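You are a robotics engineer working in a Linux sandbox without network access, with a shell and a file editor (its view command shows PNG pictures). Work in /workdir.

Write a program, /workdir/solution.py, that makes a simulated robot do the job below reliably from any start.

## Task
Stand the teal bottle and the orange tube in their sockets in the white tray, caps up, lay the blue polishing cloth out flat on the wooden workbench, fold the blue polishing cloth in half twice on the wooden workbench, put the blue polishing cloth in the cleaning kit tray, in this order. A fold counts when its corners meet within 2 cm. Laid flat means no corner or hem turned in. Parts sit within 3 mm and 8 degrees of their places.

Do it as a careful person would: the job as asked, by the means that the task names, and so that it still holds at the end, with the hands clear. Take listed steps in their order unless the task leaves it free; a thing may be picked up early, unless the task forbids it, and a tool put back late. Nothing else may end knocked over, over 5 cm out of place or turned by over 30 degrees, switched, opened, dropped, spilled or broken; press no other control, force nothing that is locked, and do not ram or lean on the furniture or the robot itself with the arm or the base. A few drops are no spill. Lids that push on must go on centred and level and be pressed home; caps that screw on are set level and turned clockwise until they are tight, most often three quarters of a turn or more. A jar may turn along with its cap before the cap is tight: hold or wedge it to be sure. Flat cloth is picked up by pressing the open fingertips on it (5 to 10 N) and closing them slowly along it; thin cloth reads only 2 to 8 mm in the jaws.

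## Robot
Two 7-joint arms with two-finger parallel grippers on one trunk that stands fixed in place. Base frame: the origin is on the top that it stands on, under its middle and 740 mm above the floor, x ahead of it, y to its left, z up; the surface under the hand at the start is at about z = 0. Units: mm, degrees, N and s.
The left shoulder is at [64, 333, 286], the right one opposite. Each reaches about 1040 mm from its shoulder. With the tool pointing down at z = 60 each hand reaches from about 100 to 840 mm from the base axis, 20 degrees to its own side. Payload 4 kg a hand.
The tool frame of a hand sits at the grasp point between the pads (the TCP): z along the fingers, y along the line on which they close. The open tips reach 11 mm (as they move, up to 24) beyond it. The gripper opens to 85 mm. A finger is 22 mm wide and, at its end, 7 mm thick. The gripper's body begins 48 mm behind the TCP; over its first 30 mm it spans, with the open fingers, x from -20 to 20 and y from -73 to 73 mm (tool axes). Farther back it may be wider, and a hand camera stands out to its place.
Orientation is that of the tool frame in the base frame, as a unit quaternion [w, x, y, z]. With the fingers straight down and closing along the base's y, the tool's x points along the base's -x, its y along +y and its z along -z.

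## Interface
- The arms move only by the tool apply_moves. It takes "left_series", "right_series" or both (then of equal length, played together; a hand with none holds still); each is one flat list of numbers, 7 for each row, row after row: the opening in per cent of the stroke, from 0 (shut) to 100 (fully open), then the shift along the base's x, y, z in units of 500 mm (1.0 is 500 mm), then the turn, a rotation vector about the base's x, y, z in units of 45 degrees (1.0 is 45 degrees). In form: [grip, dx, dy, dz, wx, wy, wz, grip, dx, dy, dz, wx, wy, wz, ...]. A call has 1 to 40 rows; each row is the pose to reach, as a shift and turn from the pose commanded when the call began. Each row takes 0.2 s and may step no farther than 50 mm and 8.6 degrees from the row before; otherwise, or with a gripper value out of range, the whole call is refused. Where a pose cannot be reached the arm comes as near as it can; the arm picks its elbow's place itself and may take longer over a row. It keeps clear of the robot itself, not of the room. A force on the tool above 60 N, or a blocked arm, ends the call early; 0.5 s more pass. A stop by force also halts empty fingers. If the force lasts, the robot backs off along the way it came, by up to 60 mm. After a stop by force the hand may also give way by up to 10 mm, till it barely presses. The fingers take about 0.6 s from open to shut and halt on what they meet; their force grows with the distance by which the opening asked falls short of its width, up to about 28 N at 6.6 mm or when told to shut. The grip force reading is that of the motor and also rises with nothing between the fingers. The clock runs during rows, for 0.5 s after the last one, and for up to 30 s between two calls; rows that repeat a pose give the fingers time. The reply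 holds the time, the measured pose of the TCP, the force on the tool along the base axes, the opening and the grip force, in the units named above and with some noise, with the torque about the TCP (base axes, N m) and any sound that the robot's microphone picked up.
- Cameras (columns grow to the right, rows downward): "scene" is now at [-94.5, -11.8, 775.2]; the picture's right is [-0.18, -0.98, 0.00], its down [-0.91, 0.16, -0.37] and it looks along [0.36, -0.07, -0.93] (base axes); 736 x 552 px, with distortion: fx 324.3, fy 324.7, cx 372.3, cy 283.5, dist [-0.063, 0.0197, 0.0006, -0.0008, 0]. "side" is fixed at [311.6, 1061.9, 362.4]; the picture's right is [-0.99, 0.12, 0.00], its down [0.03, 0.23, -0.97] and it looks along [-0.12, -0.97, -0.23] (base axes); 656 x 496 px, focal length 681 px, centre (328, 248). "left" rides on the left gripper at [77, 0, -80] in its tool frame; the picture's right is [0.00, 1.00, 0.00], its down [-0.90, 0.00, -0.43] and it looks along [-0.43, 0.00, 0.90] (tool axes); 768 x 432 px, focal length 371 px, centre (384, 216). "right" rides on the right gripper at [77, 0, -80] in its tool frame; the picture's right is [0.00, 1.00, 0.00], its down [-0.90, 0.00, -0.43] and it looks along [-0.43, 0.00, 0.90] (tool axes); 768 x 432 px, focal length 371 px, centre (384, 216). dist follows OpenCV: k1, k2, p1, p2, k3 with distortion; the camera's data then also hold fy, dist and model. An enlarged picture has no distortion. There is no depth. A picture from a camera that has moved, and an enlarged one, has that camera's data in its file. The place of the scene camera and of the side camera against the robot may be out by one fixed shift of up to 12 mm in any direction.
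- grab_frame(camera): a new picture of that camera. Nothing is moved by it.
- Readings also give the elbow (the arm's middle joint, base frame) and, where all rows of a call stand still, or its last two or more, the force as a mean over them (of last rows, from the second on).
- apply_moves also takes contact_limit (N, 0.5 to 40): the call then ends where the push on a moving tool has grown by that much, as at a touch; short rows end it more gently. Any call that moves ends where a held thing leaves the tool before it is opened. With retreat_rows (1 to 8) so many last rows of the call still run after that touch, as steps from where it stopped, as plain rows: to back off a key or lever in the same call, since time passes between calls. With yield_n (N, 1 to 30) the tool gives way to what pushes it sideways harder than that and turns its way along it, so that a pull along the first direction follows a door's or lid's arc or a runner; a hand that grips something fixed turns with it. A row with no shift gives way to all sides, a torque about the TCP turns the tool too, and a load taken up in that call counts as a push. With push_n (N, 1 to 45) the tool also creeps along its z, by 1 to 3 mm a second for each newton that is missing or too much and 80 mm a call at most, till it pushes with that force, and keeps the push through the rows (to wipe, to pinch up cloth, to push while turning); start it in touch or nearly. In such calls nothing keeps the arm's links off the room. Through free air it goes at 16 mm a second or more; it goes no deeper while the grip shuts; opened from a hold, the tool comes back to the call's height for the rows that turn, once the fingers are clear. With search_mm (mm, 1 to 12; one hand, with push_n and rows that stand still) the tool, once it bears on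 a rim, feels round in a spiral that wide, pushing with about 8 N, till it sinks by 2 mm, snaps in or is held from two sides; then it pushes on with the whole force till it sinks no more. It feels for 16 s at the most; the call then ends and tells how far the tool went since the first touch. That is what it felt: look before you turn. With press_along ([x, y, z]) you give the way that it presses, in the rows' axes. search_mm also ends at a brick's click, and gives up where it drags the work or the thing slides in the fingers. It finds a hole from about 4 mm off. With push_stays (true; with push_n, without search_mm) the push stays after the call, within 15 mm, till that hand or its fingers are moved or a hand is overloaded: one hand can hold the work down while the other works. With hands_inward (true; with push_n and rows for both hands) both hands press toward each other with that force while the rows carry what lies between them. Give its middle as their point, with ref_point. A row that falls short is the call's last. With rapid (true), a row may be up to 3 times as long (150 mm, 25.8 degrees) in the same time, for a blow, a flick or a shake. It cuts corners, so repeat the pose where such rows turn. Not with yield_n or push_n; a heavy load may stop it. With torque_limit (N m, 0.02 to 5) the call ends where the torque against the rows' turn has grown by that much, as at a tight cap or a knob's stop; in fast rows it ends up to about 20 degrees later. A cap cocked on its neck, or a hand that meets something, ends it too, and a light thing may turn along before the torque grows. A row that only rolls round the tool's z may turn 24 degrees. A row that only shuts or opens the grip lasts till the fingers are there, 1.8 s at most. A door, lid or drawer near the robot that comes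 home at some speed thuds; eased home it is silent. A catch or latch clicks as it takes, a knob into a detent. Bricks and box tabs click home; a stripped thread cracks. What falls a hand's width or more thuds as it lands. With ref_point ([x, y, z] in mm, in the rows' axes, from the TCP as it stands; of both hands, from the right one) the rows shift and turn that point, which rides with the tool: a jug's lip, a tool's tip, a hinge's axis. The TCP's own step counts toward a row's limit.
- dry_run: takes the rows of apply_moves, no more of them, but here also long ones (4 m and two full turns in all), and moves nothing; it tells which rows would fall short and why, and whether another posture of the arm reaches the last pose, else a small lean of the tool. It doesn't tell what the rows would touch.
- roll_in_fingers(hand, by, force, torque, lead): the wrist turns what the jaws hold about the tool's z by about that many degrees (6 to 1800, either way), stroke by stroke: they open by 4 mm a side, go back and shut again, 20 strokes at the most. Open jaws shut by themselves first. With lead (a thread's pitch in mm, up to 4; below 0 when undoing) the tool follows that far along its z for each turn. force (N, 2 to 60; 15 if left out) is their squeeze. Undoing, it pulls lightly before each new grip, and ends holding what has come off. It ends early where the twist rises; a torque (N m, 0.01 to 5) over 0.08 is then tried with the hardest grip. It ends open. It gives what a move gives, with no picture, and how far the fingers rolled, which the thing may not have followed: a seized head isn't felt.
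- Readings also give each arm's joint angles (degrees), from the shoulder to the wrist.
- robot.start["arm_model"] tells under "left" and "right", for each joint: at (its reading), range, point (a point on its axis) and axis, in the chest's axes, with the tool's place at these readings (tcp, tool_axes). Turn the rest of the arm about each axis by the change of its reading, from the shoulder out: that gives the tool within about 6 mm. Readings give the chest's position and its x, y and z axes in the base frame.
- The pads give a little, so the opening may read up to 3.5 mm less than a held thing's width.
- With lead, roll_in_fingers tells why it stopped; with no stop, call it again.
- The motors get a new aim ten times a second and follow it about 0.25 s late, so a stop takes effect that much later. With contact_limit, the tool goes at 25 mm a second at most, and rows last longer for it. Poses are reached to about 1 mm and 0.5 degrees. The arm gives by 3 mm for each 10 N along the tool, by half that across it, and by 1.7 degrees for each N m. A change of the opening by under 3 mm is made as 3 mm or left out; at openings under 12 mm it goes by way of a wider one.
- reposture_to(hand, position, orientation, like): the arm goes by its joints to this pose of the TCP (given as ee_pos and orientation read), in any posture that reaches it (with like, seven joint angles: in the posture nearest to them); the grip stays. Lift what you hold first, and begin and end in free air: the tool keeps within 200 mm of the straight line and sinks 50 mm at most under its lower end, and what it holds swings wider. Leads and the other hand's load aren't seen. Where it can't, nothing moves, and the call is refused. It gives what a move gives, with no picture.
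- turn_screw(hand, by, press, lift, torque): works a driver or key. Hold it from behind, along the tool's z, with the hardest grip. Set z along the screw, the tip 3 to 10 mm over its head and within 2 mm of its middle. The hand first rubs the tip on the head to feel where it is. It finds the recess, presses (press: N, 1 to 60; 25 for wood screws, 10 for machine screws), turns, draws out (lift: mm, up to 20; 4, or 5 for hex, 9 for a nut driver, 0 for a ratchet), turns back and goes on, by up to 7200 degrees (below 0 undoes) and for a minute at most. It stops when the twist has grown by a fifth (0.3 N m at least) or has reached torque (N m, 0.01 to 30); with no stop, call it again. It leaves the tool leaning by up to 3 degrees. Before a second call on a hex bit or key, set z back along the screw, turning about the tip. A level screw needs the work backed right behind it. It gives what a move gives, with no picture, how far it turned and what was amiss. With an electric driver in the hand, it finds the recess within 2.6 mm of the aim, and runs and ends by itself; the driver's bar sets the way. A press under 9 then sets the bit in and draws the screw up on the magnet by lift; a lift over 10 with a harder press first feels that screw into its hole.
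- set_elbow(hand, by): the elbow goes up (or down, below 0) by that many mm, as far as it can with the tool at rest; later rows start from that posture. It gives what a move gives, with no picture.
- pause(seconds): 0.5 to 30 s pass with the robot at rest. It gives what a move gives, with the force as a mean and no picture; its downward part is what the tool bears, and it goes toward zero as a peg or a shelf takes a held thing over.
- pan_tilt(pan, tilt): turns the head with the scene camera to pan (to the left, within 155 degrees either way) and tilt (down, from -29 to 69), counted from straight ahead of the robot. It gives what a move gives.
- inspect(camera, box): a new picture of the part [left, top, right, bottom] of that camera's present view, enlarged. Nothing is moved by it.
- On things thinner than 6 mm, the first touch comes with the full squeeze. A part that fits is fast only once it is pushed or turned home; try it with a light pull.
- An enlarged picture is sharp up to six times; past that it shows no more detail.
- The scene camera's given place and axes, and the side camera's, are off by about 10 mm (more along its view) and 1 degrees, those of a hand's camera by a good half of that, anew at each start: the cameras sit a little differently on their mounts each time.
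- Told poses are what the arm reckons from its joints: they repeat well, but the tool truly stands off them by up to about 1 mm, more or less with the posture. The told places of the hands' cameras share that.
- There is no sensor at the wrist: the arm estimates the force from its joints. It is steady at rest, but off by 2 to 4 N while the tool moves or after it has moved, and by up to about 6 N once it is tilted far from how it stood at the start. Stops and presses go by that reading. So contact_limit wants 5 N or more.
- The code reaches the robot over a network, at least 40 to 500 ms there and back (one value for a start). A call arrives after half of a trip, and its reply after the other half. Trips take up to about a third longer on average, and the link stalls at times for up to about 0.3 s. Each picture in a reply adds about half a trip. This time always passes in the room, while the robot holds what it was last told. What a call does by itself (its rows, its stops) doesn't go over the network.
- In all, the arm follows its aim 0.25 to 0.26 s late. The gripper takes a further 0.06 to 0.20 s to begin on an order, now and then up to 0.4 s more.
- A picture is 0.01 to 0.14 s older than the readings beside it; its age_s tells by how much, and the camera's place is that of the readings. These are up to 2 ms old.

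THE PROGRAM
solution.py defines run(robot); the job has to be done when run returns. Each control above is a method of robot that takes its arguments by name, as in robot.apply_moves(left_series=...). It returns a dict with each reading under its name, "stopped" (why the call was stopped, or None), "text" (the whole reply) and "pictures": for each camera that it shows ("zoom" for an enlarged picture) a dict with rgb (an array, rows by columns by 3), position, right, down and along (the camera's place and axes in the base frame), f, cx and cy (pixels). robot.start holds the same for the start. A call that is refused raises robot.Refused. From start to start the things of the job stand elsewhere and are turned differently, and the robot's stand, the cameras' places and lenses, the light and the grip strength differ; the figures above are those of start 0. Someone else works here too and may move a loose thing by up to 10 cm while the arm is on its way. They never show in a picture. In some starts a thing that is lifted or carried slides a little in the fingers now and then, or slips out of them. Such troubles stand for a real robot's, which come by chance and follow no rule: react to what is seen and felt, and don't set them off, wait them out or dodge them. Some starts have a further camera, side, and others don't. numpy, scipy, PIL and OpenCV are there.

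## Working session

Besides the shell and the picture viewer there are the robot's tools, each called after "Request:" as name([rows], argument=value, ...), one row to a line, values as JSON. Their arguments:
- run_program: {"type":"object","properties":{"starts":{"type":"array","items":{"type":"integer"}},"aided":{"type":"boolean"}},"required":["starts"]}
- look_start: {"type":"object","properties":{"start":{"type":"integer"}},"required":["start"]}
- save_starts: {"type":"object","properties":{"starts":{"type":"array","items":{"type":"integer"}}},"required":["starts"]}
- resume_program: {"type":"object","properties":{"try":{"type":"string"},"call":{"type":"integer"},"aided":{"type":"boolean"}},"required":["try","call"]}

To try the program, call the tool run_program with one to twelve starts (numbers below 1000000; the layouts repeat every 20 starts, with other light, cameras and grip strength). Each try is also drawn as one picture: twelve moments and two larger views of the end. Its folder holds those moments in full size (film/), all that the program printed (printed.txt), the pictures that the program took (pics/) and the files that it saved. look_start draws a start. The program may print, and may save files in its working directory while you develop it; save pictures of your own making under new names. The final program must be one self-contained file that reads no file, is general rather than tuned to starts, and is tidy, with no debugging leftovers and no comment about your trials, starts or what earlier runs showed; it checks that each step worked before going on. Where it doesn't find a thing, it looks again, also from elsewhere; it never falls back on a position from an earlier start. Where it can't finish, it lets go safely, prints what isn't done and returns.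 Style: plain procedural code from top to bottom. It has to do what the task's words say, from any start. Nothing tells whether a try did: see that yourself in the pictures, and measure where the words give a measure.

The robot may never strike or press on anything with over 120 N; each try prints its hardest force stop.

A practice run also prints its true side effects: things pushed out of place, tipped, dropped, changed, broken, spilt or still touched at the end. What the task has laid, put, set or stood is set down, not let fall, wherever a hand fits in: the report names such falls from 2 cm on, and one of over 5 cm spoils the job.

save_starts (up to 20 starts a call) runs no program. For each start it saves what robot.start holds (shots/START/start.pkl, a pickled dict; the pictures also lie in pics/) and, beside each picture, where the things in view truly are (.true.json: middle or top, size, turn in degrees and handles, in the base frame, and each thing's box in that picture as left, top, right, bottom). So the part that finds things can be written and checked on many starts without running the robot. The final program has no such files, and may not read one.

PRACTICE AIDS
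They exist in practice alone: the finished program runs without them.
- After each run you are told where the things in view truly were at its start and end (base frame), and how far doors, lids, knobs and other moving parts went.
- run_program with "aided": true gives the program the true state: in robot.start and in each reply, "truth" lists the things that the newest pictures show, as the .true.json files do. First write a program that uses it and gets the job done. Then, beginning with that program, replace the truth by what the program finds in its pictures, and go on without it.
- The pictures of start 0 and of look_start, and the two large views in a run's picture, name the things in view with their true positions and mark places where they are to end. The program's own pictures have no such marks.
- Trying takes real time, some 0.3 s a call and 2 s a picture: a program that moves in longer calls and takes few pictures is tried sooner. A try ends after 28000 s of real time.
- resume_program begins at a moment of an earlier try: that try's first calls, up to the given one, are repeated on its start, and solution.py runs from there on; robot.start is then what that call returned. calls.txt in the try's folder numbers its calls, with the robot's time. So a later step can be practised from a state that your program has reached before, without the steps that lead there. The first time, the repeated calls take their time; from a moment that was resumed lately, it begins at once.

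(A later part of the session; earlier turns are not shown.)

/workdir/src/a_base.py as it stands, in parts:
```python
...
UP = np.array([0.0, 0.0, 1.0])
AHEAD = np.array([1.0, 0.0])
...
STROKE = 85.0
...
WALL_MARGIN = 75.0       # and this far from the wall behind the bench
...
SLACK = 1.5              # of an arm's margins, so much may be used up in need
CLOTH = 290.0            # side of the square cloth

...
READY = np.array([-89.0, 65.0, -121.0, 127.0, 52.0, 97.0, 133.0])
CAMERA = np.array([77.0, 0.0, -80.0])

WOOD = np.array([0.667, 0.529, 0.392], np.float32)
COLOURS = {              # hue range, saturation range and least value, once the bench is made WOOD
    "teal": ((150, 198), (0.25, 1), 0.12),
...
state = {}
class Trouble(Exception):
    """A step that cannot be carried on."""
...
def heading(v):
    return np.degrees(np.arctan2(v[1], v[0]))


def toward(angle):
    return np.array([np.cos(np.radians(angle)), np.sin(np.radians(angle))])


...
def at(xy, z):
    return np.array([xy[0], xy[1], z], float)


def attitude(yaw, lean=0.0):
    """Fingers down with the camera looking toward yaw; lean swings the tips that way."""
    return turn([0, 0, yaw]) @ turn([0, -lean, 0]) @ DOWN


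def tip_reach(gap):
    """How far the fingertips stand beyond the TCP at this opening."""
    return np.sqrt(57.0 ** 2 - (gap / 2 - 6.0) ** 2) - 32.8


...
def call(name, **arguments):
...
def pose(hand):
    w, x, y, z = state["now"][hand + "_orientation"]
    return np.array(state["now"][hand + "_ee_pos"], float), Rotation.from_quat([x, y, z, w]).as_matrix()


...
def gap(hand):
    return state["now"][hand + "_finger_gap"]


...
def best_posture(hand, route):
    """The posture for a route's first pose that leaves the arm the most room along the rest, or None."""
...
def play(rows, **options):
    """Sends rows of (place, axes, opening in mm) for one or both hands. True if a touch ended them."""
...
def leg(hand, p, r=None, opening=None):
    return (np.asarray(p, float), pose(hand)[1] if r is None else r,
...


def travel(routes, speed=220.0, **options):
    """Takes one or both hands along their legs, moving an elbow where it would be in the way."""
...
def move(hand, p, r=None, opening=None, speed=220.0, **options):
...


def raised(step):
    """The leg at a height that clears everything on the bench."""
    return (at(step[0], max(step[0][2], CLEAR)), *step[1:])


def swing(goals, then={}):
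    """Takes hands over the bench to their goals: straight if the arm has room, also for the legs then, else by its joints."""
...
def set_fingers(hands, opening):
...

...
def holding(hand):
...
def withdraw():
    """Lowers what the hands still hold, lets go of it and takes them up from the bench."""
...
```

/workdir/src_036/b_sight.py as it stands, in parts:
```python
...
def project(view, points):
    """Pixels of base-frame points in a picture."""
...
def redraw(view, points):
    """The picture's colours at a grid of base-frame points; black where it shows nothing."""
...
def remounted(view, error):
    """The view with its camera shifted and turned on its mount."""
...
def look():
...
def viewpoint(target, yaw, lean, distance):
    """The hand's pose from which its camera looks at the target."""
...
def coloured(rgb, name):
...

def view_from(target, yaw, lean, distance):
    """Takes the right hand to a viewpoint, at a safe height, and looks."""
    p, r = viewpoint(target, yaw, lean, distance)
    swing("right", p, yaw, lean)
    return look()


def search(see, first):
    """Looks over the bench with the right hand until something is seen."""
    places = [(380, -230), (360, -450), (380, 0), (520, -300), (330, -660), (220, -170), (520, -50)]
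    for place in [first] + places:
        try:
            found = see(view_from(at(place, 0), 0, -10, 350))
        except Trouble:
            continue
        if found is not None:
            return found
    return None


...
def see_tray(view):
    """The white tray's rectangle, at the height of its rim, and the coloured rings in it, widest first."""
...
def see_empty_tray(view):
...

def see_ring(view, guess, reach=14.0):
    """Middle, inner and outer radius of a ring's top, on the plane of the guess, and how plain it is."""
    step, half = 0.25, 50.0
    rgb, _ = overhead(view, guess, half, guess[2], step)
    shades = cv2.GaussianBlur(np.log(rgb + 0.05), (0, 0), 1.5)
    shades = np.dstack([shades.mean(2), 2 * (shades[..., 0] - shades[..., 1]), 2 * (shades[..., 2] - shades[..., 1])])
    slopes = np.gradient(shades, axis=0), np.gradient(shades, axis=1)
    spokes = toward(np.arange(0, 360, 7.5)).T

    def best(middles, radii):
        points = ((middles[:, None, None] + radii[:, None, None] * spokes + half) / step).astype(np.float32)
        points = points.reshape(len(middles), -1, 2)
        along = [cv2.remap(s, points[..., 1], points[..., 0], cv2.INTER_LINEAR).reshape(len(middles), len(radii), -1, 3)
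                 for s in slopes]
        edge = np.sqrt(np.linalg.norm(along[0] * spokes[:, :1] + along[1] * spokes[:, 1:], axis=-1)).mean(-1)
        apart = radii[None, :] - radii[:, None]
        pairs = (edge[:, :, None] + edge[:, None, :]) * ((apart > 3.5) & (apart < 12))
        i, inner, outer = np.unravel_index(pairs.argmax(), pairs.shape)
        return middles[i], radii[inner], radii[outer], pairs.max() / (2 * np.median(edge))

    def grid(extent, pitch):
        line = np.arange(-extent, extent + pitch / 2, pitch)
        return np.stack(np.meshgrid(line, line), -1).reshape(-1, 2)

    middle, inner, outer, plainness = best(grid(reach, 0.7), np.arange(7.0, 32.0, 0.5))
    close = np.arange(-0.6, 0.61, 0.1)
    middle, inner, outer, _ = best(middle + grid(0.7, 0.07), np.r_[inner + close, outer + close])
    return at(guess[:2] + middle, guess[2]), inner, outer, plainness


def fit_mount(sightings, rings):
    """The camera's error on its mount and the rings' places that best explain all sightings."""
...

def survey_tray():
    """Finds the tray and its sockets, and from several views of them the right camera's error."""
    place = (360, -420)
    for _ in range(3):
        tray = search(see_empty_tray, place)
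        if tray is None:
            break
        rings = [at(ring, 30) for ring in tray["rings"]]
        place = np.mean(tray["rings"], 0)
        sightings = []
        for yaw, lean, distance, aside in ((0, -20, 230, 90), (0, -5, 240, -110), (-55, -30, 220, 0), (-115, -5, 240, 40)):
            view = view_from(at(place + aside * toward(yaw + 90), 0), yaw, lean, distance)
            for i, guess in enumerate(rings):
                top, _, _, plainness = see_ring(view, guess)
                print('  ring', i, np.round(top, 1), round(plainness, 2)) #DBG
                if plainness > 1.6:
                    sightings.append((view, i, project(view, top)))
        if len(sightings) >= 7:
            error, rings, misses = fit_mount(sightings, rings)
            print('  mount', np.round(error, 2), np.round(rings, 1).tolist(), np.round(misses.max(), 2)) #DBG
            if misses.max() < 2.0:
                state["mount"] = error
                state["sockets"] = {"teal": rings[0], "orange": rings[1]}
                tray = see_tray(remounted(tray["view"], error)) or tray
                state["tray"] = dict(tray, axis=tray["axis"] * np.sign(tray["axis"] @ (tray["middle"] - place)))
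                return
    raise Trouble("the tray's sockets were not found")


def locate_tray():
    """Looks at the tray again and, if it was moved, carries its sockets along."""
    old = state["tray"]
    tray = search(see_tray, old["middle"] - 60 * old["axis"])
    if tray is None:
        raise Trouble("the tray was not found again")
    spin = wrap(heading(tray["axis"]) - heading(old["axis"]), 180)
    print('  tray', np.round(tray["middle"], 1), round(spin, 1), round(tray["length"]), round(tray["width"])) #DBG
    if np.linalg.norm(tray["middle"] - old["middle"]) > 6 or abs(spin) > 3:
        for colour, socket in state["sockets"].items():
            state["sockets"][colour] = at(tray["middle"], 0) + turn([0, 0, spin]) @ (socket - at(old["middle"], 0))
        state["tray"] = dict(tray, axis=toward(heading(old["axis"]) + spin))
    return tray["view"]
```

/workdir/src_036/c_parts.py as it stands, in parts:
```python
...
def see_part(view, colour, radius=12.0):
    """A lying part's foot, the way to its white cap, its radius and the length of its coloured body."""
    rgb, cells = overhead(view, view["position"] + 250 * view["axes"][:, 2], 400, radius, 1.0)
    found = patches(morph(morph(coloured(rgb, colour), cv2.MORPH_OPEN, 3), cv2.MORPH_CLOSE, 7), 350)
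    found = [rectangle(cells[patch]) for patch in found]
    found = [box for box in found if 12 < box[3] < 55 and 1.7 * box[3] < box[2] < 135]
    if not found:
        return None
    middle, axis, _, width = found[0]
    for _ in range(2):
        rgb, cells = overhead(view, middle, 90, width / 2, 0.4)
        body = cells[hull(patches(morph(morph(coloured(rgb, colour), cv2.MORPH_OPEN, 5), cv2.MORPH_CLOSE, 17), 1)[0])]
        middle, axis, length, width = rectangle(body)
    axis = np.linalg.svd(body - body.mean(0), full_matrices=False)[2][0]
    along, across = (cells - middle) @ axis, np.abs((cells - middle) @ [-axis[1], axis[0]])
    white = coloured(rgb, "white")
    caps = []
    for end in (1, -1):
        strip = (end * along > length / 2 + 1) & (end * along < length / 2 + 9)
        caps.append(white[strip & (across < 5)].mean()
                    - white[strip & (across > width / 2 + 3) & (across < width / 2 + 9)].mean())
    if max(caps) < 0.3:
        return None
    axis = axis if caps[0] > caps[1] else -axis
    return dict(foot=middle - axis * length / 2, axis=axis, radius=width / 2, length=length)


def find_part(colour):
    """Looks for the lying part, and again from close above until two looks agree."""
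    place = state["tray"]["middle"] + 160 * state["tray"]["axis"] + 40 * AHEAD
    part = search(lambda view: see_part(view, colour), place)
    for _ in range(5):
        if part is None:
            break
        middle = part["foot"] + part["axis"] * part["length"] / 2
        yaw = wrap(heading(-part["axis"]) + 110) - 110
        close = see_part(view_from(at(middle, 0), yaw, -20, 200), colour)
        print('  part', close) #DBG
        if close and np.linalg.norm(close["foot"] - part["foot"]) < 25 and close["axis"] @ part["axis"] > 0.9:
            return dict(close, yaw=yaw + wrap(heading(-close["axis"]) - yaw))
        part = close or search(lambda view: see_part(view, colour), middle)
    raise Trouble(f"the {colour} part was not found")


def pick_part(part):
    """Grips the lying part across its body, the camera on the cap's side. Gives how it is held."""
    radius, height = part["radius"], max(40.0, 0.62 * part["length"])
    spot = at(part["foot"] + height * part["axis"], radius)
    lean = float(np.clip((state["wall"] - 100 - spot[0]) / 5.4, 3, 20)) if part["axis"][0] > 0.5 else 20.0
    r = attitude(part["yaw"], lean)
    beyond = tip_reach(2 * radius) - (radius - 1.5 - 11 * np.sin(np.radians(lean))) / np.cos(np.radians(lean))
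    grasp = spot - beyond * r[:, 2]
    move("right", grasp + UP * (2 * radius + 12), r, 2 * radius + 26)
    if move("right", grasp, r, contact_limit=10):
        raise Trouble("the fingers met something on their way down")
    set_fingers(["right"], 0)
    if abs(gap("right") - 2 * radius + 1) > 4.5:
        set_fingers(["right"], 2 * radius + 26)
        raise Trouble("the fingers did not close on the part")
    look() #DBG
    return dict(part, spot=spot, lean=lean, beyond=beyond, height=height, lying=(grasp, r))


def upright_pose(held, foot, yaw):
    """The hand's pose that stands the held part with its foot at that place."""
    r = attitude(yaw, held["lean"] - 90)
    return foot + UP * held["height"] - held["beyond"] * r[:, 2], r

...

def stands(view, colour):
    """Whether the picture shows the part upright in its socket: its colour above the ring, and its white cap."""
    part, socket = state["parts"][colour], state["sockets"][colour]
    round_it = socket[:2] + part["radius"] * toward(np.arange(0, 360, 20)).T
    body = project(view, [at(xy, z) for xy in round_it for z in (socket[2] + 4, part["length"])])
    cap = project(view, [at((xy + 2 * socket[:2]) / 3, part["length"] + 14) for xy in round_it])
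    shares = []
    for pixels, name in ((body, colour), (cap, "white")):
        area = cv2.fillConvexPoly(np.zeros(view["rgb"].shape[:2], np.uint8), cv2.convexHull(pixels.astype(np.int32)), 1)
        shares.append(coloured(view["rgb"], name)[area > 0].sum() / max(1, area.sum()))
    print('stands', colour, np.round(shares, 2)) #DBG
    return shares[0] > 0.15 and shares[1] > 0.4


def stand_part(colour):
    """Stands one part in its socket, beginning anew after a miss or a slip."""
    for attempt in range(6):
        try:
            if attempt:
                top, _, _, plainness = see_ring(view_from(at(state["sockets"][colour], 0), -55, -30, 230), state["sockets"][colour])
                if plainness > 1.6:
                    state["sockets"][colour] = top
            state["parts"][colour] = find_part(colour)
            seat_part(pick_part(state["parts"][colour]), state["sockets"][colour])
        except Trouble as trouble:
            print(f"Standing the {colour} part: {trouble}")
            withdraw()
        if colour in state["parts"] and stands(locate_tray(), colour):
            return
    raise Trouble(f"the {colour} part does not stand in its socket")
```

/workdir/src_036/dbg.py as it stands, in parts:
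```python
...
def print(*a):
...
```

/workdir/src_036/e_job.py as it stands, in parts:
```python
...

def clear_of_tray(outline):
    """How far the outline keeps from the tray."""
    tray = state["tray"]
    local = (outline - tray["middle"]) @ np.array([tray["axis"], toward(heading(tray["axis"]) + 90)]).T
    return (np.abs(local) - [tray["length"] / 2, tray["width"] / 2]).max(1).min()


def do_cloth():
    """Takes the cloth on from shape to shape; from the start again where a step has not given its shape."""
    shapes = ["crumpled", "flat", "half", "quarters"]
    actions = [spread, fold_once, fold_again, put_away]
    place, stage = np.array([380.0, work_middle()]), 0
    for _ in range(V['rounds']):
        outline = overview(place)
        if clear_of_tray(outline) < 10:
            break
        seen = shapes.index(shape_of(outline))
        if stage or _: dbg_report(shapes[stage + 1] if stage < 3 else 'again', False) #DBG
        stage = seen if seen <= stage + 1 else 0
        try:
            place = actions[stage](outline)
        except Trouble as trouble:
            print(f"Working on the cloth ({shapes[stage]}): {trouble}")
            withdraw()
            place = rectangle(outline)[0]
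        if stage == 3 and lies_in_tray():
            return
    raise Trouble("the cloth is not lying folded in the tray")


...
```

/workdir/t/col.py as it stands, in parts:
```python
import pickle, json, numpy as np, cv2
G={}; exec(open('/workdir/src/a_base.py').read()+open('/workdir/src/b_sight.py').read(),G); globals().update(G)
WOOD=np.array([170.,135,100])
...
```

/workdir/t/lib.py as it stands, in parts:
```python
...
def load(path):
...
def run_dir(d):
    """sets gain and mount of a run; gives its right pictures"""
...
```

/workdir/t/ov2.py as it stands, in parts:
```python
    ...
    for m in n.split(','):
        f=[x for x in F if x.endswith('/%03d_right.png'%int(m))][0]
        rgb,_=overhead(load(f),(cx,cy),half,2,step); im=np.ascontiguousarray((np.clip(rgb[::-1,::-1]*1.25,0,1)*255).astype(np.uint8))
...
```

```bash
cd /workdir && python3 - <<'EOF'
s=open('src/b_sight.py').read()
a=s.index('def view_from('); b=s.index('def search(')
s=s[:a]+'''def view_from(target, yaw, lean, distance):
    """Takes the right hand to a viewpoint, leaning more where its wrist would come near the wall, and looks."""
    for more in range(0, 50, 5):
        p, r = viewpoint(target, yaw, lean + more, distance)
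        if (p - WRIST * r[:, 2])[0] < state["wall"] - WALL_MARGIN - 20:
            break
    swing({"right": (p, r, STROKE)})
    return look()


'''+s[b:]
s=s.replace('''def see_ring(view, guess, reach=14.0):''','''def see_ring(view, guess):''')
s=s.replace('step, half = 0.25, 50.0','step, half = 0.25, 58.0').replace('best(grid(reach, 0.7), np.arange(7.0, 32.0, 0.5))','best(grid(24.0, 0.8), np.arange(7.0, 30.0, 0.5))')
s=s.replace('best(middle + grid(0.7, 0.07),','best(middle + grid(0.8, 0.08),')
a=s.index('def survey_tray('); b=s.index('def locate_tray(')
s=s[:a]+'''def survey_tray():
    """Finds the tray and its sockets, and from several views of them the right camera's error."""
    views = ((0, -20, 240, 90), (0, -5, 250, -110), (-55, -30, 230, 0), (-115, -5, 250, 40),
             (-85, -20, 250, -70), (-30, -15, 250, 50), (-140, -20, 240, 0))
    place = (360, -420)
    for attempt in range(3):
        tray = search(see_empty_tray, place)
        if tray is None:
            break
        guesses = [at(ring, 30) for ring in tray["rings"]]
        place = np.mean(tray["rings"], 0)
        sightings = []
        for yaw, lean, distance, aside in views:
            beyond = max((ring - place) @ toward(yaw) for ring in tray["rings"])
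            target = at(place + aside * toward(yaw + 90) + beyond * toward(yaw), 20)
            try:
                view = view_from(target, yaw - 10 * attempt, lean, distance)
            except Trouble:
                continue
            for i, guess in enumerate(guesses):
                top, _, _, plainness = see_ring(view, guess)
                print('  ring', i, np.round(top, 1), round(plainness, 2)) #DBG
                if plainness > PLAIN:
                    sightings.append((view, i, project(view, top)))
            while len(sightings) >= 8 and min(np.bincount([i for _, i, _ in sightings], minlength=2)) >= 3:
                error, rings, misses = fit_mount(sightings, guesses)
                print('  mount', np.round(error, 2), np.round(rings, 1).tolist(), np.round(misses.max(), 2)) #DBG
                if misses.max() < 1.5:
                    tray = see_tray(remounted(tray["view"], error)) or tray
                    tray["axis"] = tray["axis"] * np.sign(tray["axis"] @ (tray["middle"] - place))
                    state.update(mount=error, tray=tray, sockets={"teal": rings[0], "orange": rings[1]})
                    return
                sightings.pop(misses.argmax() // 2)
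    raise Trouble("the tray's sockets were not found")


'''+s[b:]
s=s.replace('''    return tray["view"]
''','''    return tray["view"]
''')
open('src/b_sight.py','w').write(s)
s=open('src/a_base.py').read()
s=s.replace('''CAMERA = np.array([77.0, 0.0, -80.0])
''','''CAMERA = np.array([77.0, 0.0, -80.0])
WRIST = 310.0            # from the TCP back to the wrist's middle
PLAIN = 2.2              # a ring's edges stand out from the rest of the picture by this much
''')
open('src/a_base.py','w').write(s)

s=open('src/c_parts.py').read()
a=s.index('def find_part('); b=s.index('def stands(')
s=s[:a]+'''def find_part(colour):
    """Looks for the lying part, and again from close above until two looks agree."""
    place = state["tray"]["middle"] + 160 * state["tray"]["axis"] + 40 * AHEAD
    part = search(lambda view: see_part(view, colour), place)
    for attempt in range(5):
        if part is None:
            break
        middle = part["foot"] + part["axis"] * part["length"] / 2
        close = see_part(view_from(at(middle, 0), -20 * attempt, -25, 260), colour)
        print('  part', close) #DBG
        if close and np.linalg.norm(close["foot"] - part["foot"]) < 25 and close["axis"] @ part["axis"] > 0.9:
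            return close
        part = close or search(lambda view: see_part(view, colour), middle)
    raise Trouble(f"the {colour} part was not found")


def grip_on(part, lean, turned=0):
    """A grip across the lying part's body, with the camera on the cap's side unless turned, and its pose."""
    radius, height = part["radius"], max(40.0, 0.62 * part["length"])
    spot = at(part["foot"] + height * part["axis"], part["floor"] + radius)
    r = attitude(heading(-part["axis"]) + turned, lean)
    beyond = tip_reach(2 * radius) - (radius - 1.5 - 11 * np.sin(np.radians(lean))) / np.cos(np.radians(lean))
    return dict(part, lean=lean, beyond=beyond, height=height, lying=(spot - beyond * r[:, 2], r))


def within_reach(grip):
    down = (*grip["lying"], 0)
    return best_posture("right", [raised(down), down, raised(down)]) is not None


def still_there(part):
    """Whether the right camera shows the part's colour where it is thought to lie, and not beside it."""
    across = np.array([-part["axis"][1], part["axis"][0]])
    along = part["foot"] + np.outer(np.linspace(0.15, 0.7, 20) * part["length"], part["axis"])
    view, shares = look(), []
    for aside in (part["radius"] - 3, part["radius"] + 6):
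        lines = [[at(xy + side * aside * across, part["floor"] + part["radius"]) for xy in along] for side in (1, -1)]
        shares.append(coloured(redraw(view, np.array(lines)), part["colour"]).mean(1))
    print('  there', np.round(shares, 2).tolist()) #DBG
    return shares[0].mean() > 0.3 and shares[1].max() < 0.3


def lower_to(p, r):
    """Goes gently to a pose. False if something firm is in the way."""
    for _ in range(3):
        if not move("right", p, r, contact_limit=7) or np.linalg.norm(pose("right")[0] - p) < 2:
            return True
        if call("pause", seconds=0.5)["right_contact_force"][2] > 6:
            break
    return False


def pick_part(grip):
    """Takes up the lying part."""
    (p, r), width = grip["lying"], 2 * grip["radius"]
    down = (p, r, width + 18)
    swing({"right": (p + UP * (width + 14), r, width + 18)}, {"right": [down, raised(down)]})
    if not still_there(grip):
        raise Trouble("the part has been moved")
    if not lower_to(p, r):
        raise Trouble("the fingers met something on their way down")
    set_fingers(["right"], 0)
    if abs(gap("right") - width + 1) > 4.5:
        raise Trouble("the fingers did not close on the part")
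    travel({"right": [leg("right", p + 25 * UP), raised(leg("right", p))]}, 150.0)
    look() #DBG


def lay_part(grip):
    """Lays the held part down in the pose of this grip and lets go of it."""
    p, r = grip["lying"]
    swing({"right": leg("right", p + 20 * UP, r)})
    lower_to(p, r)
    set_fingers(["right"], 2 * grip["radius"] + 18)
    travel({"right": [raised(leg("right", p))]})


def spare_place(part):
    """The part as it would lie beside the tray, where it is easy to take up."""
    foot = state["tray"]["middle"] + 180 * state["tray"]["axis"] - 55 * AHEAD
    return dict(part, foot=foot, axis=AHEAD, floor=0.0)


def upright_pose(grip, foot):
    """The hand's pose that stands the held part with its foot at that place, reaching in over the tray's end."""
    r = attitude(heading(state["tray"]["axis"]) - 195, grip["lean"] - 90)
    return foot + UP * grip["height"] - grip["beyond"] * r[:, 2], r


def seat_part(grip, socket):
    """Carries the held part over its socket, turns it upright and lowers it in, or else lays it down again."""
    seated, r = upright_pose(grip, at(socket, FLOOR))
    over = leg("right", *upright_pose(grip, socket + 12 * UP))
    swing({"right": raised(over)}, {"right": [leg("right", seated, r)]})
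    travel({"right": [over]})
    look() #DBG
    if not holding("right"):
        raise Trouble("the part slipped out of the fingers")
    lower_to(seated - 3 * UP, r)
    if pose("right")[0][2] > seated[2] + 6:
        play({"right": [(*pose("right"), 0)] * 2}, push_n=10, search_mm=7, press_along=[0, 0, -1])
        print('searched', state['now']['text'][-300:]) #DBG
    print('left', np.round(pose("right")[0] - seated, 1)) #DBG
    look() #DBG
    if pose("right")[0][2] > seated[2] + 13:
        travel({"right": [raised(over)]})
        lay_part(grip_on(spare_place(grip), grip["lean"]))
        raise Trouble("the part did not go into its socket")
    set_fingers(["right"], 2 * grip["radius"] + 18)
    back = leg("right", pose("right")[0] - 45 * r[:, 2] + UP * 10)
    travel({"right": [back, raised(back)]})


'''+s[b:]
a=s.index('def stand_part(')
s=s[:a]+'''def stand_part(colour):
    """Stands one part in its socket, beginning anew after a miss or a slip."""
    for attempt in range(7):
        try:
            part = state["parts"][colour] = find_part(colour)
            grip = grip_on(part, 20)
            if part["floor"] or not within_reach(grip):
                turned = 0 if within_reach(grip_on(part, 0)) else 180
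                pick_part(grip_on(part, 0, turned))
                lay_part(grip_on(spare_place(part), 0, turned))
                continue
            pick_part(grip)
            seat_part(grip, state["sockets"][colour])
        except Trouble as trouble:
            print(f"Standing the {colour} part: {trouble}")
            withdraw()
            if "been moved" in str(trouble):
                continue
        if colour in state["parts"] and stands(locate_tray(), colour):
            return
    raise Trouble(f"the {colour} part does not stand in its socket")
'''
s=s.replace('''    return dict(foot=middle - axis * length / 2, axis=axis, radius=width / 2, length=length)''','''    floor = FLOOR if clear_of_tray(middle[None]) < 0 else 0.0
    return dict(colour=colour, foot=middle - axis * length / 2, axis=axis, radius=width / 2, length=length, floor=floor)''')
open('src/c_parts.py','w').write(s)
s=open('src/a_base.py').read()
s=s.replace('''CLOTH = 290.0  ''','''FLOOR = 4.0              # height of the tray's floor
CLOTH = 290.0  ''')
open('src/a_base.py','w').write(s)
s=open('src/e_job.py').read()
a=s.index('def clear_of_tray('); b=s.index('def do_cloth(')
blk=s[a:b]; s=s[:a]+s[b:]
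open('src/e_job.py','w').write(s)
s=open('src/b_sight.py').read()
s=s.replace('def locate_tray(',blk+'def locate_tray(')
open('src/b_sight.py','w').write(s)
EOF
cat > t/v5.py <<'EOF'
exec(open('/workdir/t/lib.py').read())
for d in sorted(glob.glob('/workdir/runs/036_*')):
    F=run_dir(d); state['mount']=np.zeros(6)
    tray=see_empty_tray(load(F[1])); out=[]; t=time.time()
    for f in F[2:6]:
        v=load(f)
        for g in tray['rings']:
            top,i,o,pl=see_ring(v,at(g,30)); out.append('%.1f(%d,%d|%d)'%(pl,i,o,np.linalg.norm(top[:2]-g)))
    print(d[-2:],*out,'%.1f'%(time.time()-t))
EOF
python3 t/v5.py
```

```text
24 2.9(15,23|1) 1.8(8,14|17) 3.1(15,23|5) 2.1(8,15|5) 2.9(15,23|1) 2.8(9,15|2) 2.6(15,23|5) 2.9(9,15|6) 3.6
27 3.1(15,23|1) 2.2(8,15|2) 3.4(15,23|6) 3.0(8,15|5) 3.2(15,22|7) 3.0(8,15|9) 2.7(15,23|11) 3.1(8,15|13) 3.6
43 2.9(16,24|2) 2.4(9,15|1) 2.8(16,24|1) 2.6(9,16|2) 3.2(16,24|11) 3.1(9,15|11) 2.8(16,24|20) 3.1(9,16|19) 3.2
45 3.0(16,24|3) 2.0(9,16|3) 3.2(16,25|4) 2.0(9,16|6) 3.2(16,24|0) 3.0(9,16|2) 2.7(16,24|2) 3.2(9,16|3) 3.7
46 3.1(15,23|1) 2.0(8,14|0) 3.4(15,23|6) 1.8(13,17|23) 3.3(15,23|7) 3.1(9,15|6) 2.7(15,23|13) 3.3(8,15|11) 3.5
49 3.1(16,24|2) 2.1(8,15|1) 3.1(16,24|2) 2.0(8,16|4) 3.2(16,24|2) 2.9(9,16|2) 2.7(16,24|6) 3.2(9,16|7) 3.4
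50 3.0(15,22|2) 2.1(9,15|2) 3.3(15,22|9) 2.5(8,15|9) 3.2(14,22|6) 3.0(8,14|7) 2.6(14,22|6) 3.2(8,15|7) 3.4
51 3.2(17,25|3) 2.0(7,11|20) 3.6(16,24|2) 1.7(10,19|11) 3.3(17,25|6) 3.1(9,16|8) 3.0(16,24|10) 3.4(9,16|12) 3.3
53 3.2(15,23|2) 2.1(8,15|1) 3.1(15,23|4) 2.6(8,15|3) 3.3(15,23|3) 3.0(9,15|3) 2.8(15,23|3) 3.4(8,15|3) 3.3
57 3.1(16,24|3) 1.9(8,15|2) 3.3(16,24|1) 2.2(9,16|1) 3.2(16,24|2) 2.9(9,15|1) 2.8(16,24|2) 3.1(9,15|1) 3.4
59 2.7(15,23|1) 1.9(9,15|1) 2.8(15,23|5) 2.2(8,15|4) 2.9(15,23|5) 2.8(9,15|5) 2.4(15,23|5) 2.8(9,15|5) 3.3
77 3.1(17,26|3) 2.5(10,17|6) 3.1(17,26|14) 2.9(10,17|17) 3.1(17,26|0) 3.0(10,17|2) 2.8(17,26|10) 3.3(10,17|6) 3.4
```

```bash
cd /workdir && for d in runs/034_* runs/036_*; do if grep -q "^half" $d/log.txt; then echo "== $d $(head -1 $d/log.txt | cut -c1-80)"; grep -E "^(half|quarters|held|nipped|  nipped|laid|opened|moved|dragged|in tray|smoothed)" $d/log.txt | cut -c1-100; fi; done
```

```text
== runs/034_start20 V -28 -25 S 54
half L 7 -18 0 R 0 -15 0 at 463 194 475 -99
held [10.8, 5.2]
nipped x -14 0 0 -3 y 254 0 -14 253 z 1 1 1 11 = 268 / 268 t110
laid x -40 0 2 -1 y 82 0 -16 9 z 4 1 1 25 = 106 / 106 t114
quarters x -18 0 0 4 y -14 0 -21 -23 z 17 1 1 9 = 23 / 27 t133
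held [5.2]
nipped x -35 0 -11 -10 y -14 0 -6 -7 z 27 0 4 10 = 37 / 46 t146
in tray x 9 0 20 33 y -212 0 -205 -203 z 24 1 5 7 = 212 / 213 t159
smoothed x 14 0 18 36 y -217 0 -206 -206 z 16 1 5 7 = 217 / 217 t175
== runs/034_start22 V 0 -25 K 58
half L -4 -18 1 R -1 -5 0 at 477 186 475 -108
held [10.5, 5.6]
nipped x -1 0 -1 -6 y 258 0 -5 258 z 0 1 1 15 = 263 / 263 t102
laid x -2 0 0 -8 y 36 0 -4 14 z 9 1 1 24 = 40 / 40 t106
quarters x -10 0 0 -5 y -5 0 -7 -1 z 13 1 1 12 = 11 / 16 t126
held [5.9]
nipped x -12 0 -2 -8 y -3 0 -7 -1 z 14 1 1 14 = 12 / 17 t141
in tray x 39 0 6 31 y 28 0 24 19 z 18 5 5 21 = 48 / 49 t160
== runs/034_start25 V 0 0 S 54
half L -4 -16 1 R -2 -10 6 at 477 187 475 -106
held [10.4, 5.2]
nipped x 0 0 -1 -7 y 254 0 -9 255 z 1 1 7 18 = 264 / 264 t125
laid x -2 0 -1 -4 y 26 0 -10 11 z 16 1 6 26 = 36 / 37 t130
quarters x 0 0 3 -4 y -6 0 -10 -13 z 19 1 2 17 = 13 / 21 t150
held [5.2]
nipped x -20 0 -5 -7 y -18 0 -7 -15 z 40 2 2 26 = 26 / 46 t163
in tray x 11 0 6 5 y -34 0 -26 -30 z 19 5 5 17 = 35 / 38 t176
smoothed x 12 0 8 6 y -35 0 -27 -35 z 17 5 5 12 = 37 / 38 t191
== runs/034_start28 V 0 0 S 60
half L -3 -16 1 R 0 -9 0 at 476 191 475 -101
held [6.2, 5.1]
nipped x -2 0 0 -12 y 248 0 -9 248 z 1 1 1 16 = 257 / 257 t113
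laid x -7 0 1 -12 y 19 0 -8 6 z 15 1 1 24 = 28 / 31 t117
quarters x -6 0 0 -7 y -12 0 -13 -11 z 17 1 1 10 = 13 / 20 t136
held [3.9]
nipped x -10 0 -5 -8 y -13 0 -4 -10 z 30 0 1 13 = 16 / 34 t144
in tray x 5 0 5 4 y -17 0 -11 -16 z 23 5 5 14 = 17 / 25 t156
smoothed x 4 0 -1 3 y -22 0 -14 -21 z 14 5 5 10 = 22 / 24 t169
== runs/034_start29 V -28 0 S 54
half L -5 -10 1 R 0 -5 0 at 476 186 475 -106
held [6.4, 5.3]
nipped x 0 0 -1 -11 y 252 0 -5 252 z 3 1 1 9 = 257 / 257 t122
laid x -1 0 0 -11 y 25 0 -7 20 z 16 1 1 20 = 32 / 35 t127
quarters x -2 0 1 -7 y -2 0 -12 -5 z 14 1 1 12 = 12 / 16 t147
held [3.5]
nipped x 8 0 -7 -3 y 5 0 -6 -6 z 32 1 1 40 = 18 / 39 t157
in tray x 15 0 24 14 y -7 0 -24 -20 z 27 5 5 22 = 33 / 33 t170
smoothed x 18 0 24 13 y -13 0 -26 -19 z 21 5 5 17 = 35 / 35 t185
== runs/034_start30 V 0 0 K 58
half L 22 -25 0 R 1 -15 0 at 467 192 475 -100
held [2.0, 3.1]
nipped x -28 0 3 8 y 290 0 -16 246 z 1 1 1 1 = 307 / 307 t107
laid x -74 0 7 -13 y 86 0 -16 18 z 14 1 1 13 = 130 / 130 t111
quarters x -34 0 10 -4 y -33 0 -19 -18 z 4 1 1 20 = 47 / 47 t130
held [2.7]
nipped x -36 0 10 -5 y -31 0 -19 -18 z 4 1 1 20 = 47 / 47 t146
in tray x -67 0 -76 -76 y 103 0 87 104 z 14 9 5 20 = 128 / 129 t165
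== runs/036_start27 V {'D': 54, 'rt': 0, 'z': 8}
half L -2 -13 1 R 1 -8 0 at 473 191 476 -103
held [9.9, 6.1]
nipped x -1 0 0 -4 y 251 0 -8 253 z 2 1 1 14 = 261 / 261 t124
quarters x 4 0 1 4 y -5 0 -11 -11 z 12 1 1 9 = 11 / 14 t147
held [3.5]
  nipped x -3 0 -6 -2 y -7 0 -6 -4 z 43 1 8 14 = 8 / 42 t156
moved x 14 0 5 8 y -24 0 -19 -17 z 21 0 1 11 = 27 / 34 t168
dragged x 12 0 3 4 y -15 0 -14 -8 z 15 1 1 10 = 19 / 23 t179
held [9.9]
  nipped x -2 0 -8 -4 y -6 0 -9 -5 z 16 0 2 11 = 12 / 17 t187
moved x 39 0 2 -40 y -69 0 -18 -45 z 8 1 1 9 = 82 / 82 t199
== runs/036_start45 V {'D': 54, 'rt': -20, 'z': 8}
half L -27 -5 1 R 1 2 0 at 468 194 474 -100
held [7.2, 3.2]
nipped x -17 0 1 -35 y 253 0 3 252 z 1 1 1 0 = 254 / 254 t109
quarters x 5 0 1 -15 y 3 0 1 -2 z 17 1 1 17 = 20 / 22 t134
held [4.0]
  nipped x 15 0 3 -5 y 13 0 2 -8 z 16 1 8 34 = 29 / 34 t146
moved x 5 0 4 -6 y 10 0 2 -10 z 25 1 5 20 = 22 / 26 t159
dragged x 2 0 2 -6 y 9 0 2 -9 z 23 1 2 17 = 19 / 23 t170
held [4.4]
  nipped x 9 0 4 3 y 4 0 2 -3 z 50 1 8 32 = 9 / 49 t183
moved x 11 0 10 8 y -1 0 -5 -13 z 36 0 8 25 = 15 / 37 t195
held [5.2]
  nipped x 8 0 4 3 y 10 0 1 -2 z 55 1 18 47 = 13 / 55 t208
in tray x 19 0 18 15 y -20 0 -16 -26 z 29 5 5 18 = 30 / 36 t221
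== runs/036_start49 V {'D': 62, 'rt': 0, 'z': 8}
half L -4 -10 1 R 0 -9 0 at 477 189 475 -103
held [2.4, 4.0]
nipped x -7 0 3 -1 y 257 0 -5 246 z 1 1 1 10 = 262 / 262 t117
quarters x -16 0 4 -3 y 28 0 -7 -12 z 18 1 1 17 = 42 / 43 t142
== runs/036_start50 V {'D': 68, 'rt': -15, 'z': 14}
half L -7 -10 1 R -4 -7 0 at 477 187 475 -107
held [2.8, 4.4]
nipped x 0 0 -2 -11 y 247 0 -7 246 z 0 1 1 4 = 254 / 254 t116
quarters x -4 0 2 -8 y -11 0 -6 -11 z 13 1 1 12 = 13 / 17 t139
== runs/036_start53 V {'D': 62, 'rt': -30, 'z': 10}
half L -5 -14 1 R -3 -9 0 at 477 188 474 -107
held [6.5, 2.7]
nipped x -2 0 -3 -15 y 251 0 -9 251 z 1 1 1 18 = 260 / 260 t131
quarters x -15 0 3 -18 y 1 0 -8 -4 z 20 1 1 11 = 21 / 27 t155
held [3.7]
  nipped x -6 0 -3 -7 y -22 0 -8 -21 z 36 1 2 29 = 22 / 41 t164
moved x -14 0 2 -13 y -18 0 -15 -19 z 31 1 7 21 = 23 / 37 t178
dragged x -15 0 -1 -16 y -8 0 -7 -7 z 21 1 1 14 = 17 / 26 t190
== runs/036_start59 V {'D': 62, 'rt': -20, 'z': 24}
half L -1 -11 1 R -3 -8 6 at 474 184 474 -111
held [6.0, 4.4]
nipped x -2 0 -2 -2 y 256 0 -6 255 z 1 1 7 26 = 262 / 262 t114
quarters x -7 0 1 -2 y -4 0 -7 0 z 16 1 1 5 = 8 / 17 t140
held [4.1]
  nipped x -1 0 -4 -2 y -14 0 -5 -6 z 50 2 1 20 = 14 / 50 t153
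moved x -9 0 0 -3 y -11 0 -18 -9 z 38 1 1 15 = 18 / 39 t166
== runs/036_start77 V {'D': 62, 'rt': 0, 'z': 24}
half L 1 -9 0 R 11 -6 6 at 471 167 464 -126
held [3.1, 3.1]
nipped x -2 0 13 -9 y 248 0 -2 248 z 1 1 7 12 = 250 / 251 t118
quarters x 7 0 20 -5 y 8 0 -2 10 z 13 1 1 11 = 27 / 29 t141
held [3.1]
  nipped x 8 0 10 2 y 4 0 11 -2 z 40 1 2 40 = 15 / 40 t150
moved x 27 0 29 19 y -6 0 -17 -12 z 14 1 1 17 = 33 / 33 t163
dragged x 28 0 32 22 y -1 0 -13 -8 z 13 1 1 16 = 34 / 34 t172
held [3.1]
  nipped x 12 0 8 6 y 8 0 9 2 z 47 2 1 49 = 14 / 48 t181
moved x 32 0 33 26 y -10 0 -16 -18 z 10 1 1 10 = 36 / 36 t192
dragged x 31 0 35 27 y -4 0 -11 -13 z 10 0 1 11 = 36 / 36 t203
```

```bash
cd /workdir && cat t/ov2.py; for k in 45 59 77 49 53; do echo $k $(ls runs/036_start$k/pics/*_right.png | sed 's/.*pics.//; s/_right.png//'); done
```

```text
import sys
exec(open('/workdir/t/lib.py').read())
# usage: ov2.py cx cy half step cols run:pic ...
cx,cy,half,step,cols=map(float,sys.argv[1:6]); ims=[]
for a in sys.argv[6:]:
    d,n=a.split(':'); d='/workdir/runs/'+d; F=run_dir(d)
    for m in n.split(','):
        f=[x for x in F if x.endswith('/%03d_right.png'%int(m))][0]
        rgb,_=overhead(load(f),(cx,cy),half,2,step); im=np.ascontiguousarray((np.clip(rgb[::-1,::-1]*1.25,0,1)*255).astype(np.uint8))
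        cv2.putText(im,a.split(':')[0][-2:]+':'+m,(4,16),0,0.55,(255,255,255),1); ims.append(im)
show(ims,int(cols))
45 000 010 012 015 017 021 024 026 040 044 057 061 065 078 082 086 093 100 104 108 115 118 122 130
59 000 009 012 014 017 020 023 026 040 044 057 061 065 078 082 086 093 097
77 000 009 012 014 017 020 023 025 027 030 033 037 040 054 058 071 075 079 092 096 099 108 114 117 121 128 134
49 000 010 012 015 017 021 024 026 041 044 058 062 066 079
53 000 010 012 015 017 021 024 026 041 044 058 062 066 079 083 086 094 101 104
```

```bash
cd /workdir && python3 t/ov2.py 420 40 170 0.7 3 036_start45:57 036_start59:57 036_start77:71 && cp v/a.png v/b.png && python3 t/ov2.py 420 -40 100 0.42 3 036_start59:78,93 036_start49:79 036_start53:79,94 036_start45:78
```

```text
(no output)
```

View /workdir/v/b.png

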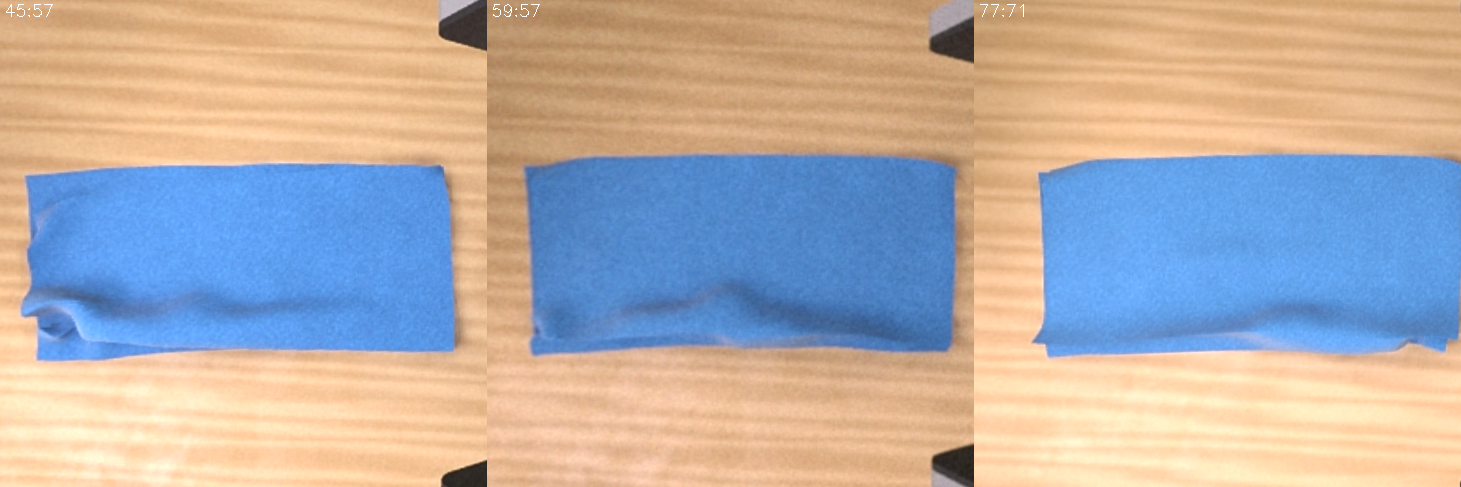

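View /workdir/v/a.png

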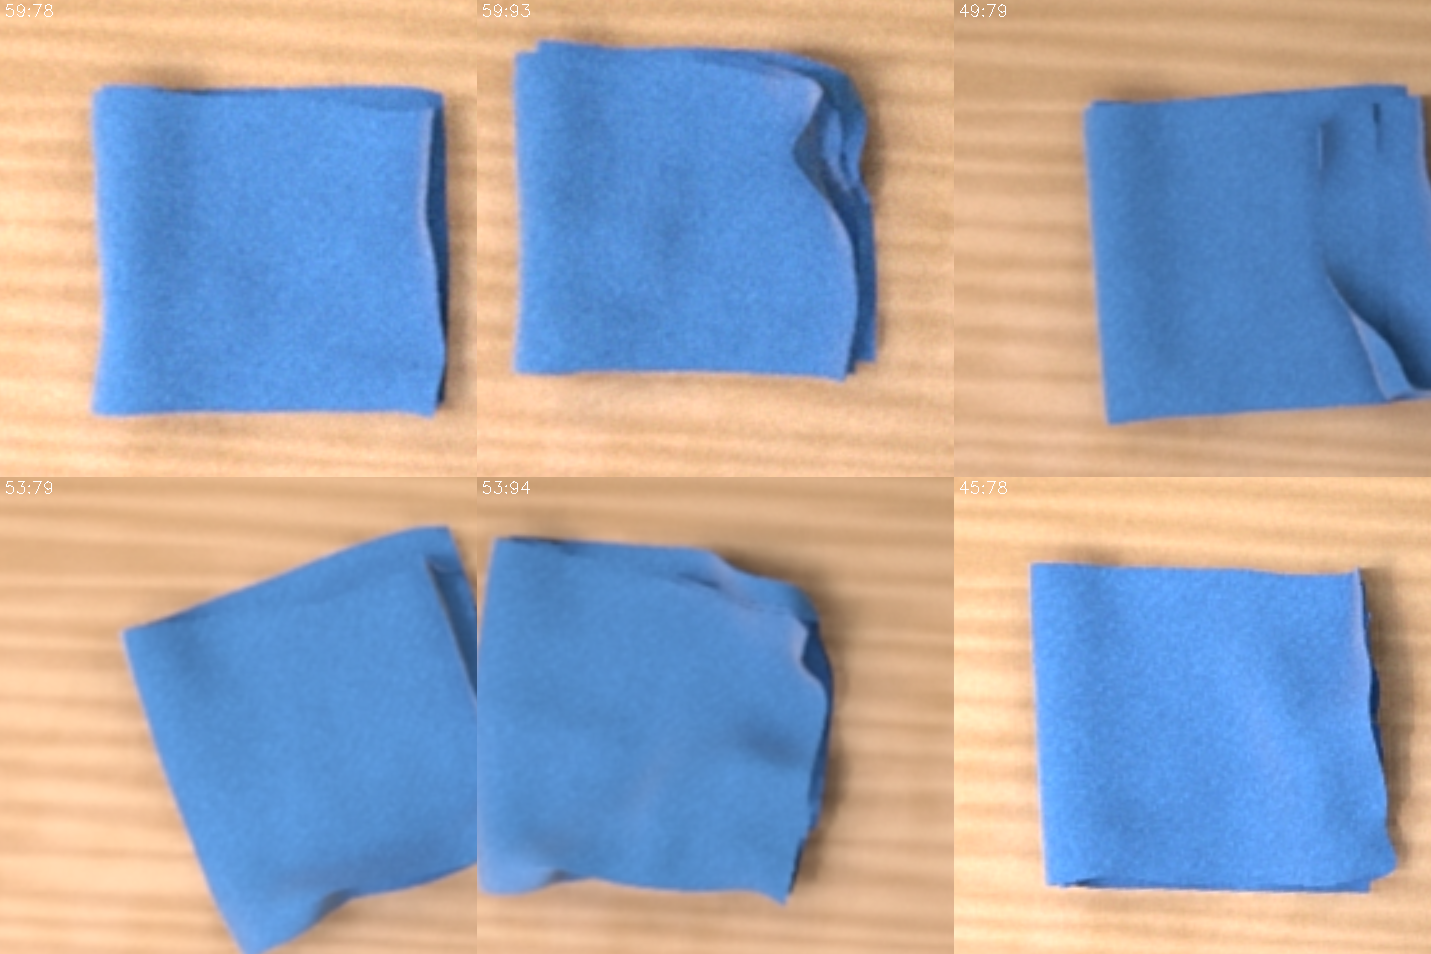

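```bash
cd /workdir && for d in runs/034_* runs/036_*; do if grep -q "^half" $d/log.txt; then echo "== $d"; grep -v "PART\|TRUTH\|unmoved\|elbow" $d/log.txt | sed -n '/^flat/,/^half/p' | grep -E "^(flat|half|near)|g[0-9]\.[0-9] " | sed -n '1,3p;$p' | cut -c1-150; fi; done
```

```text
== runs/034_start20
flat 298 196 1 289 -94 7 574 -112 1 574 172 2 sides 277 290 286 284 open 0.97 top 15.0
  t83 l p[440 167  25] g2.8 F[0 0 9] el479 r p[434 -91  25] g2.8 F[ 0 -1 10] el471 
  t86 l p[558 165 151] g2.8 F[ 0 -1 -1] el549 r p[559 -97 151] g2.8 F[-1 -3  2] el537 
half L 7 -18 0 R 0 -15 0 at 463 194 475 -99
== runs/034_start22
flat 276 189 2 283 -101 6 568 -95 1 556 167 1 sides 281 290 285 262 open 0.96 top 14.0
  t78 l p[422 170  25] g2.8 F[0 1 8] el475 r p[428 -87  25] g2.8 F[0 0 8] el471 
  t81 l p[559 166 151] g2.8 F[ 2  3 -1] el540 r p[559 -96 150] g2.8 F[-2  2  1] el539 
half L -4 -18 1 R -1 -5 0 at 477 186 475 -108
== runs/034_start25
flat 275 191 1 282 -98 6 565 -104 10 554 169 1 sides 280 289 283 273 open 0.97 top 14.0
  t95 l p[422 171  25] g2.4 F[ 0 -1 10] el498 r p[428 -87  25] g2.8 F[-1  2  9] el473 
  t100 l p[559 166 152] g2.4 F[0 1 1] el522 r p[558 -97 150] g2.8 F[-1  0 -1] el541 
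half L -4 -16 1 R -2 -10 6 at 477 187 475 -106
== runs/034_start28
flat 274 190 2 281 -97 6 566 -96 1 554 170 1 sides 281 287 285 266 open 0.98 top 12.0
  t86 l p[420 169  25] g2.7 F[-1 -1 10] el499 r p[426 -89  25] g2.7 F[1 0 9] el484 
  t89 l p[559 167 151] g2.7 F[-1 -2  1] el520 r p[559 -96 150] g2.7 F[2 0 4] el546 
half L -3 -16 1 R 0 -9 0 at 476 191 475 -101
== runs/034_start29
flat 291 191 1 287 -98 7 573 -109 1 568 172 1 sides 278 289 286 281 open 0.97 top 13.0
  t92 l p[432 169  26] g2.9 F[-2 -1 10] el503 r p[431 -90  25] g2.9 F[-2 -1  9] el474 
  t96 l p[559 167 151] g2.9 F[ 0  0 -2] el529 r p[559 -95 149] g2.9 F[-1  1  1] el539 
half L -5 -10 1 R 0 -5 0 at 476 186 475 -106
== runs/034_start30
flat 278 182 3 287 -105 6 570 -106 1 557 166 1 sides 279 287 283 272 open 0.96 top 13.0
  t79 l p[419 165  26] g2.0 F[-1 -1  9] el502 r p[431 -92  25] g2.4 F[-1 -2 10] el464 
  t83 l p[561 166 151] g2.0 F[0 0 1] el519 r p[559 -96 150] g2.4 F[-1 -1  0] el533 
half L 22 -25 0 R 1 -15 0 at 467 192 475 -100
== runs/036_start27
flat 306 204 1 289 -86 6 571 -111 1 578 171 2 sides 274 291 283 282 open 0.96 top 14.0
near 305 199 287 -88
  t95 l p[450 171  25] g2.9 F[2 1 9] el473 r p[432 -86  26] g3.5 F[2 1 8] el463 
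half L -2 -13 1 R 1 -8 0 at 473 191 476 -103
== runs/036_start45
flat 292 191 2 289 -101 6 571 -111 1 574 173 1 sides 283 292 282 284 open 0.96 top 13.0
near 293 189 288 -102
  t82 l p[437 165  25] g2.8 F[0 0 9] el480 r p[435 -93  25] g3.6 F[0 2 9] el487 
half L -27 -5 1 R 1 2 0 at 468 194 474 -100
== runs/036_start49
flat 296 196 1 288 -94 6 569 -110 1 575 175 2 sides 280 290 281 285 open 0.97 top 14.0
near 298 192 288 -96
  t94 l p[443 168  25] g2.8 F[0 0 9] el476 r p[433 -90  25] g3.6 F[-1  1 10] el461 
half L -4 -10 1 R 0 -9 0 at 477 189 475 -103
== runs/036_start50
flat 297 205 2 285 -89 6 568 -106 1 567 178 1 sides 271 294 284 284 open 0.96 top 14.0
near 299 201 284 -91
  t89 l p[443 174  25] g2.8 F[-2  0  8] el472 r p[430 -83  25] g2.8 F[0 4 8] el463 
half L -7 -10 1 R -4 -7 0 at 477 187 475 -107
== runs/036_start53
flat 276 183 2 285 -110 5 564 -113 1 561 167 1 sides 285 293 279 280 open 0.97 top 11.0
near 278 184 284 -110
  t100 l p[423 163  25] g2.4 F[0 0 9] el488 r p[429 -96  26] g2.7 F[ 2  2 10] el486 
half L -5 -14 1 R -3 -9 0 at 477 188 474 -107
== runs/036_start59
flat 290 197 2 282 -97 5 561 -110 12 567 173 1 sides 278 294 279 283 open 0.97 top 13.0
near 291 199 282 -96
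  t86 l p[436 172  26] g2.4 F[-1 -1  9] el478 r p[428 -86  25] g2.4 F[ 0  0 10] el467 
half L -1 -11 1 R -3 -8 6 at 474 184 474 -111
== runs/036_start77
flat 291 182 1 284 -109 6 563 -125 11 567 159 1 sides 277 291 280 284 open 0.96 top 13.0
near 291 180 282 -112
  t91 l p[435 155  26] g2.4 F[-2  0  9] el480 r p[ 427 -103   25] g2.4 F[-1  1 11] el495 
half L 1 -9 0 R 11 -6 6 at 471 167 464 -126
```

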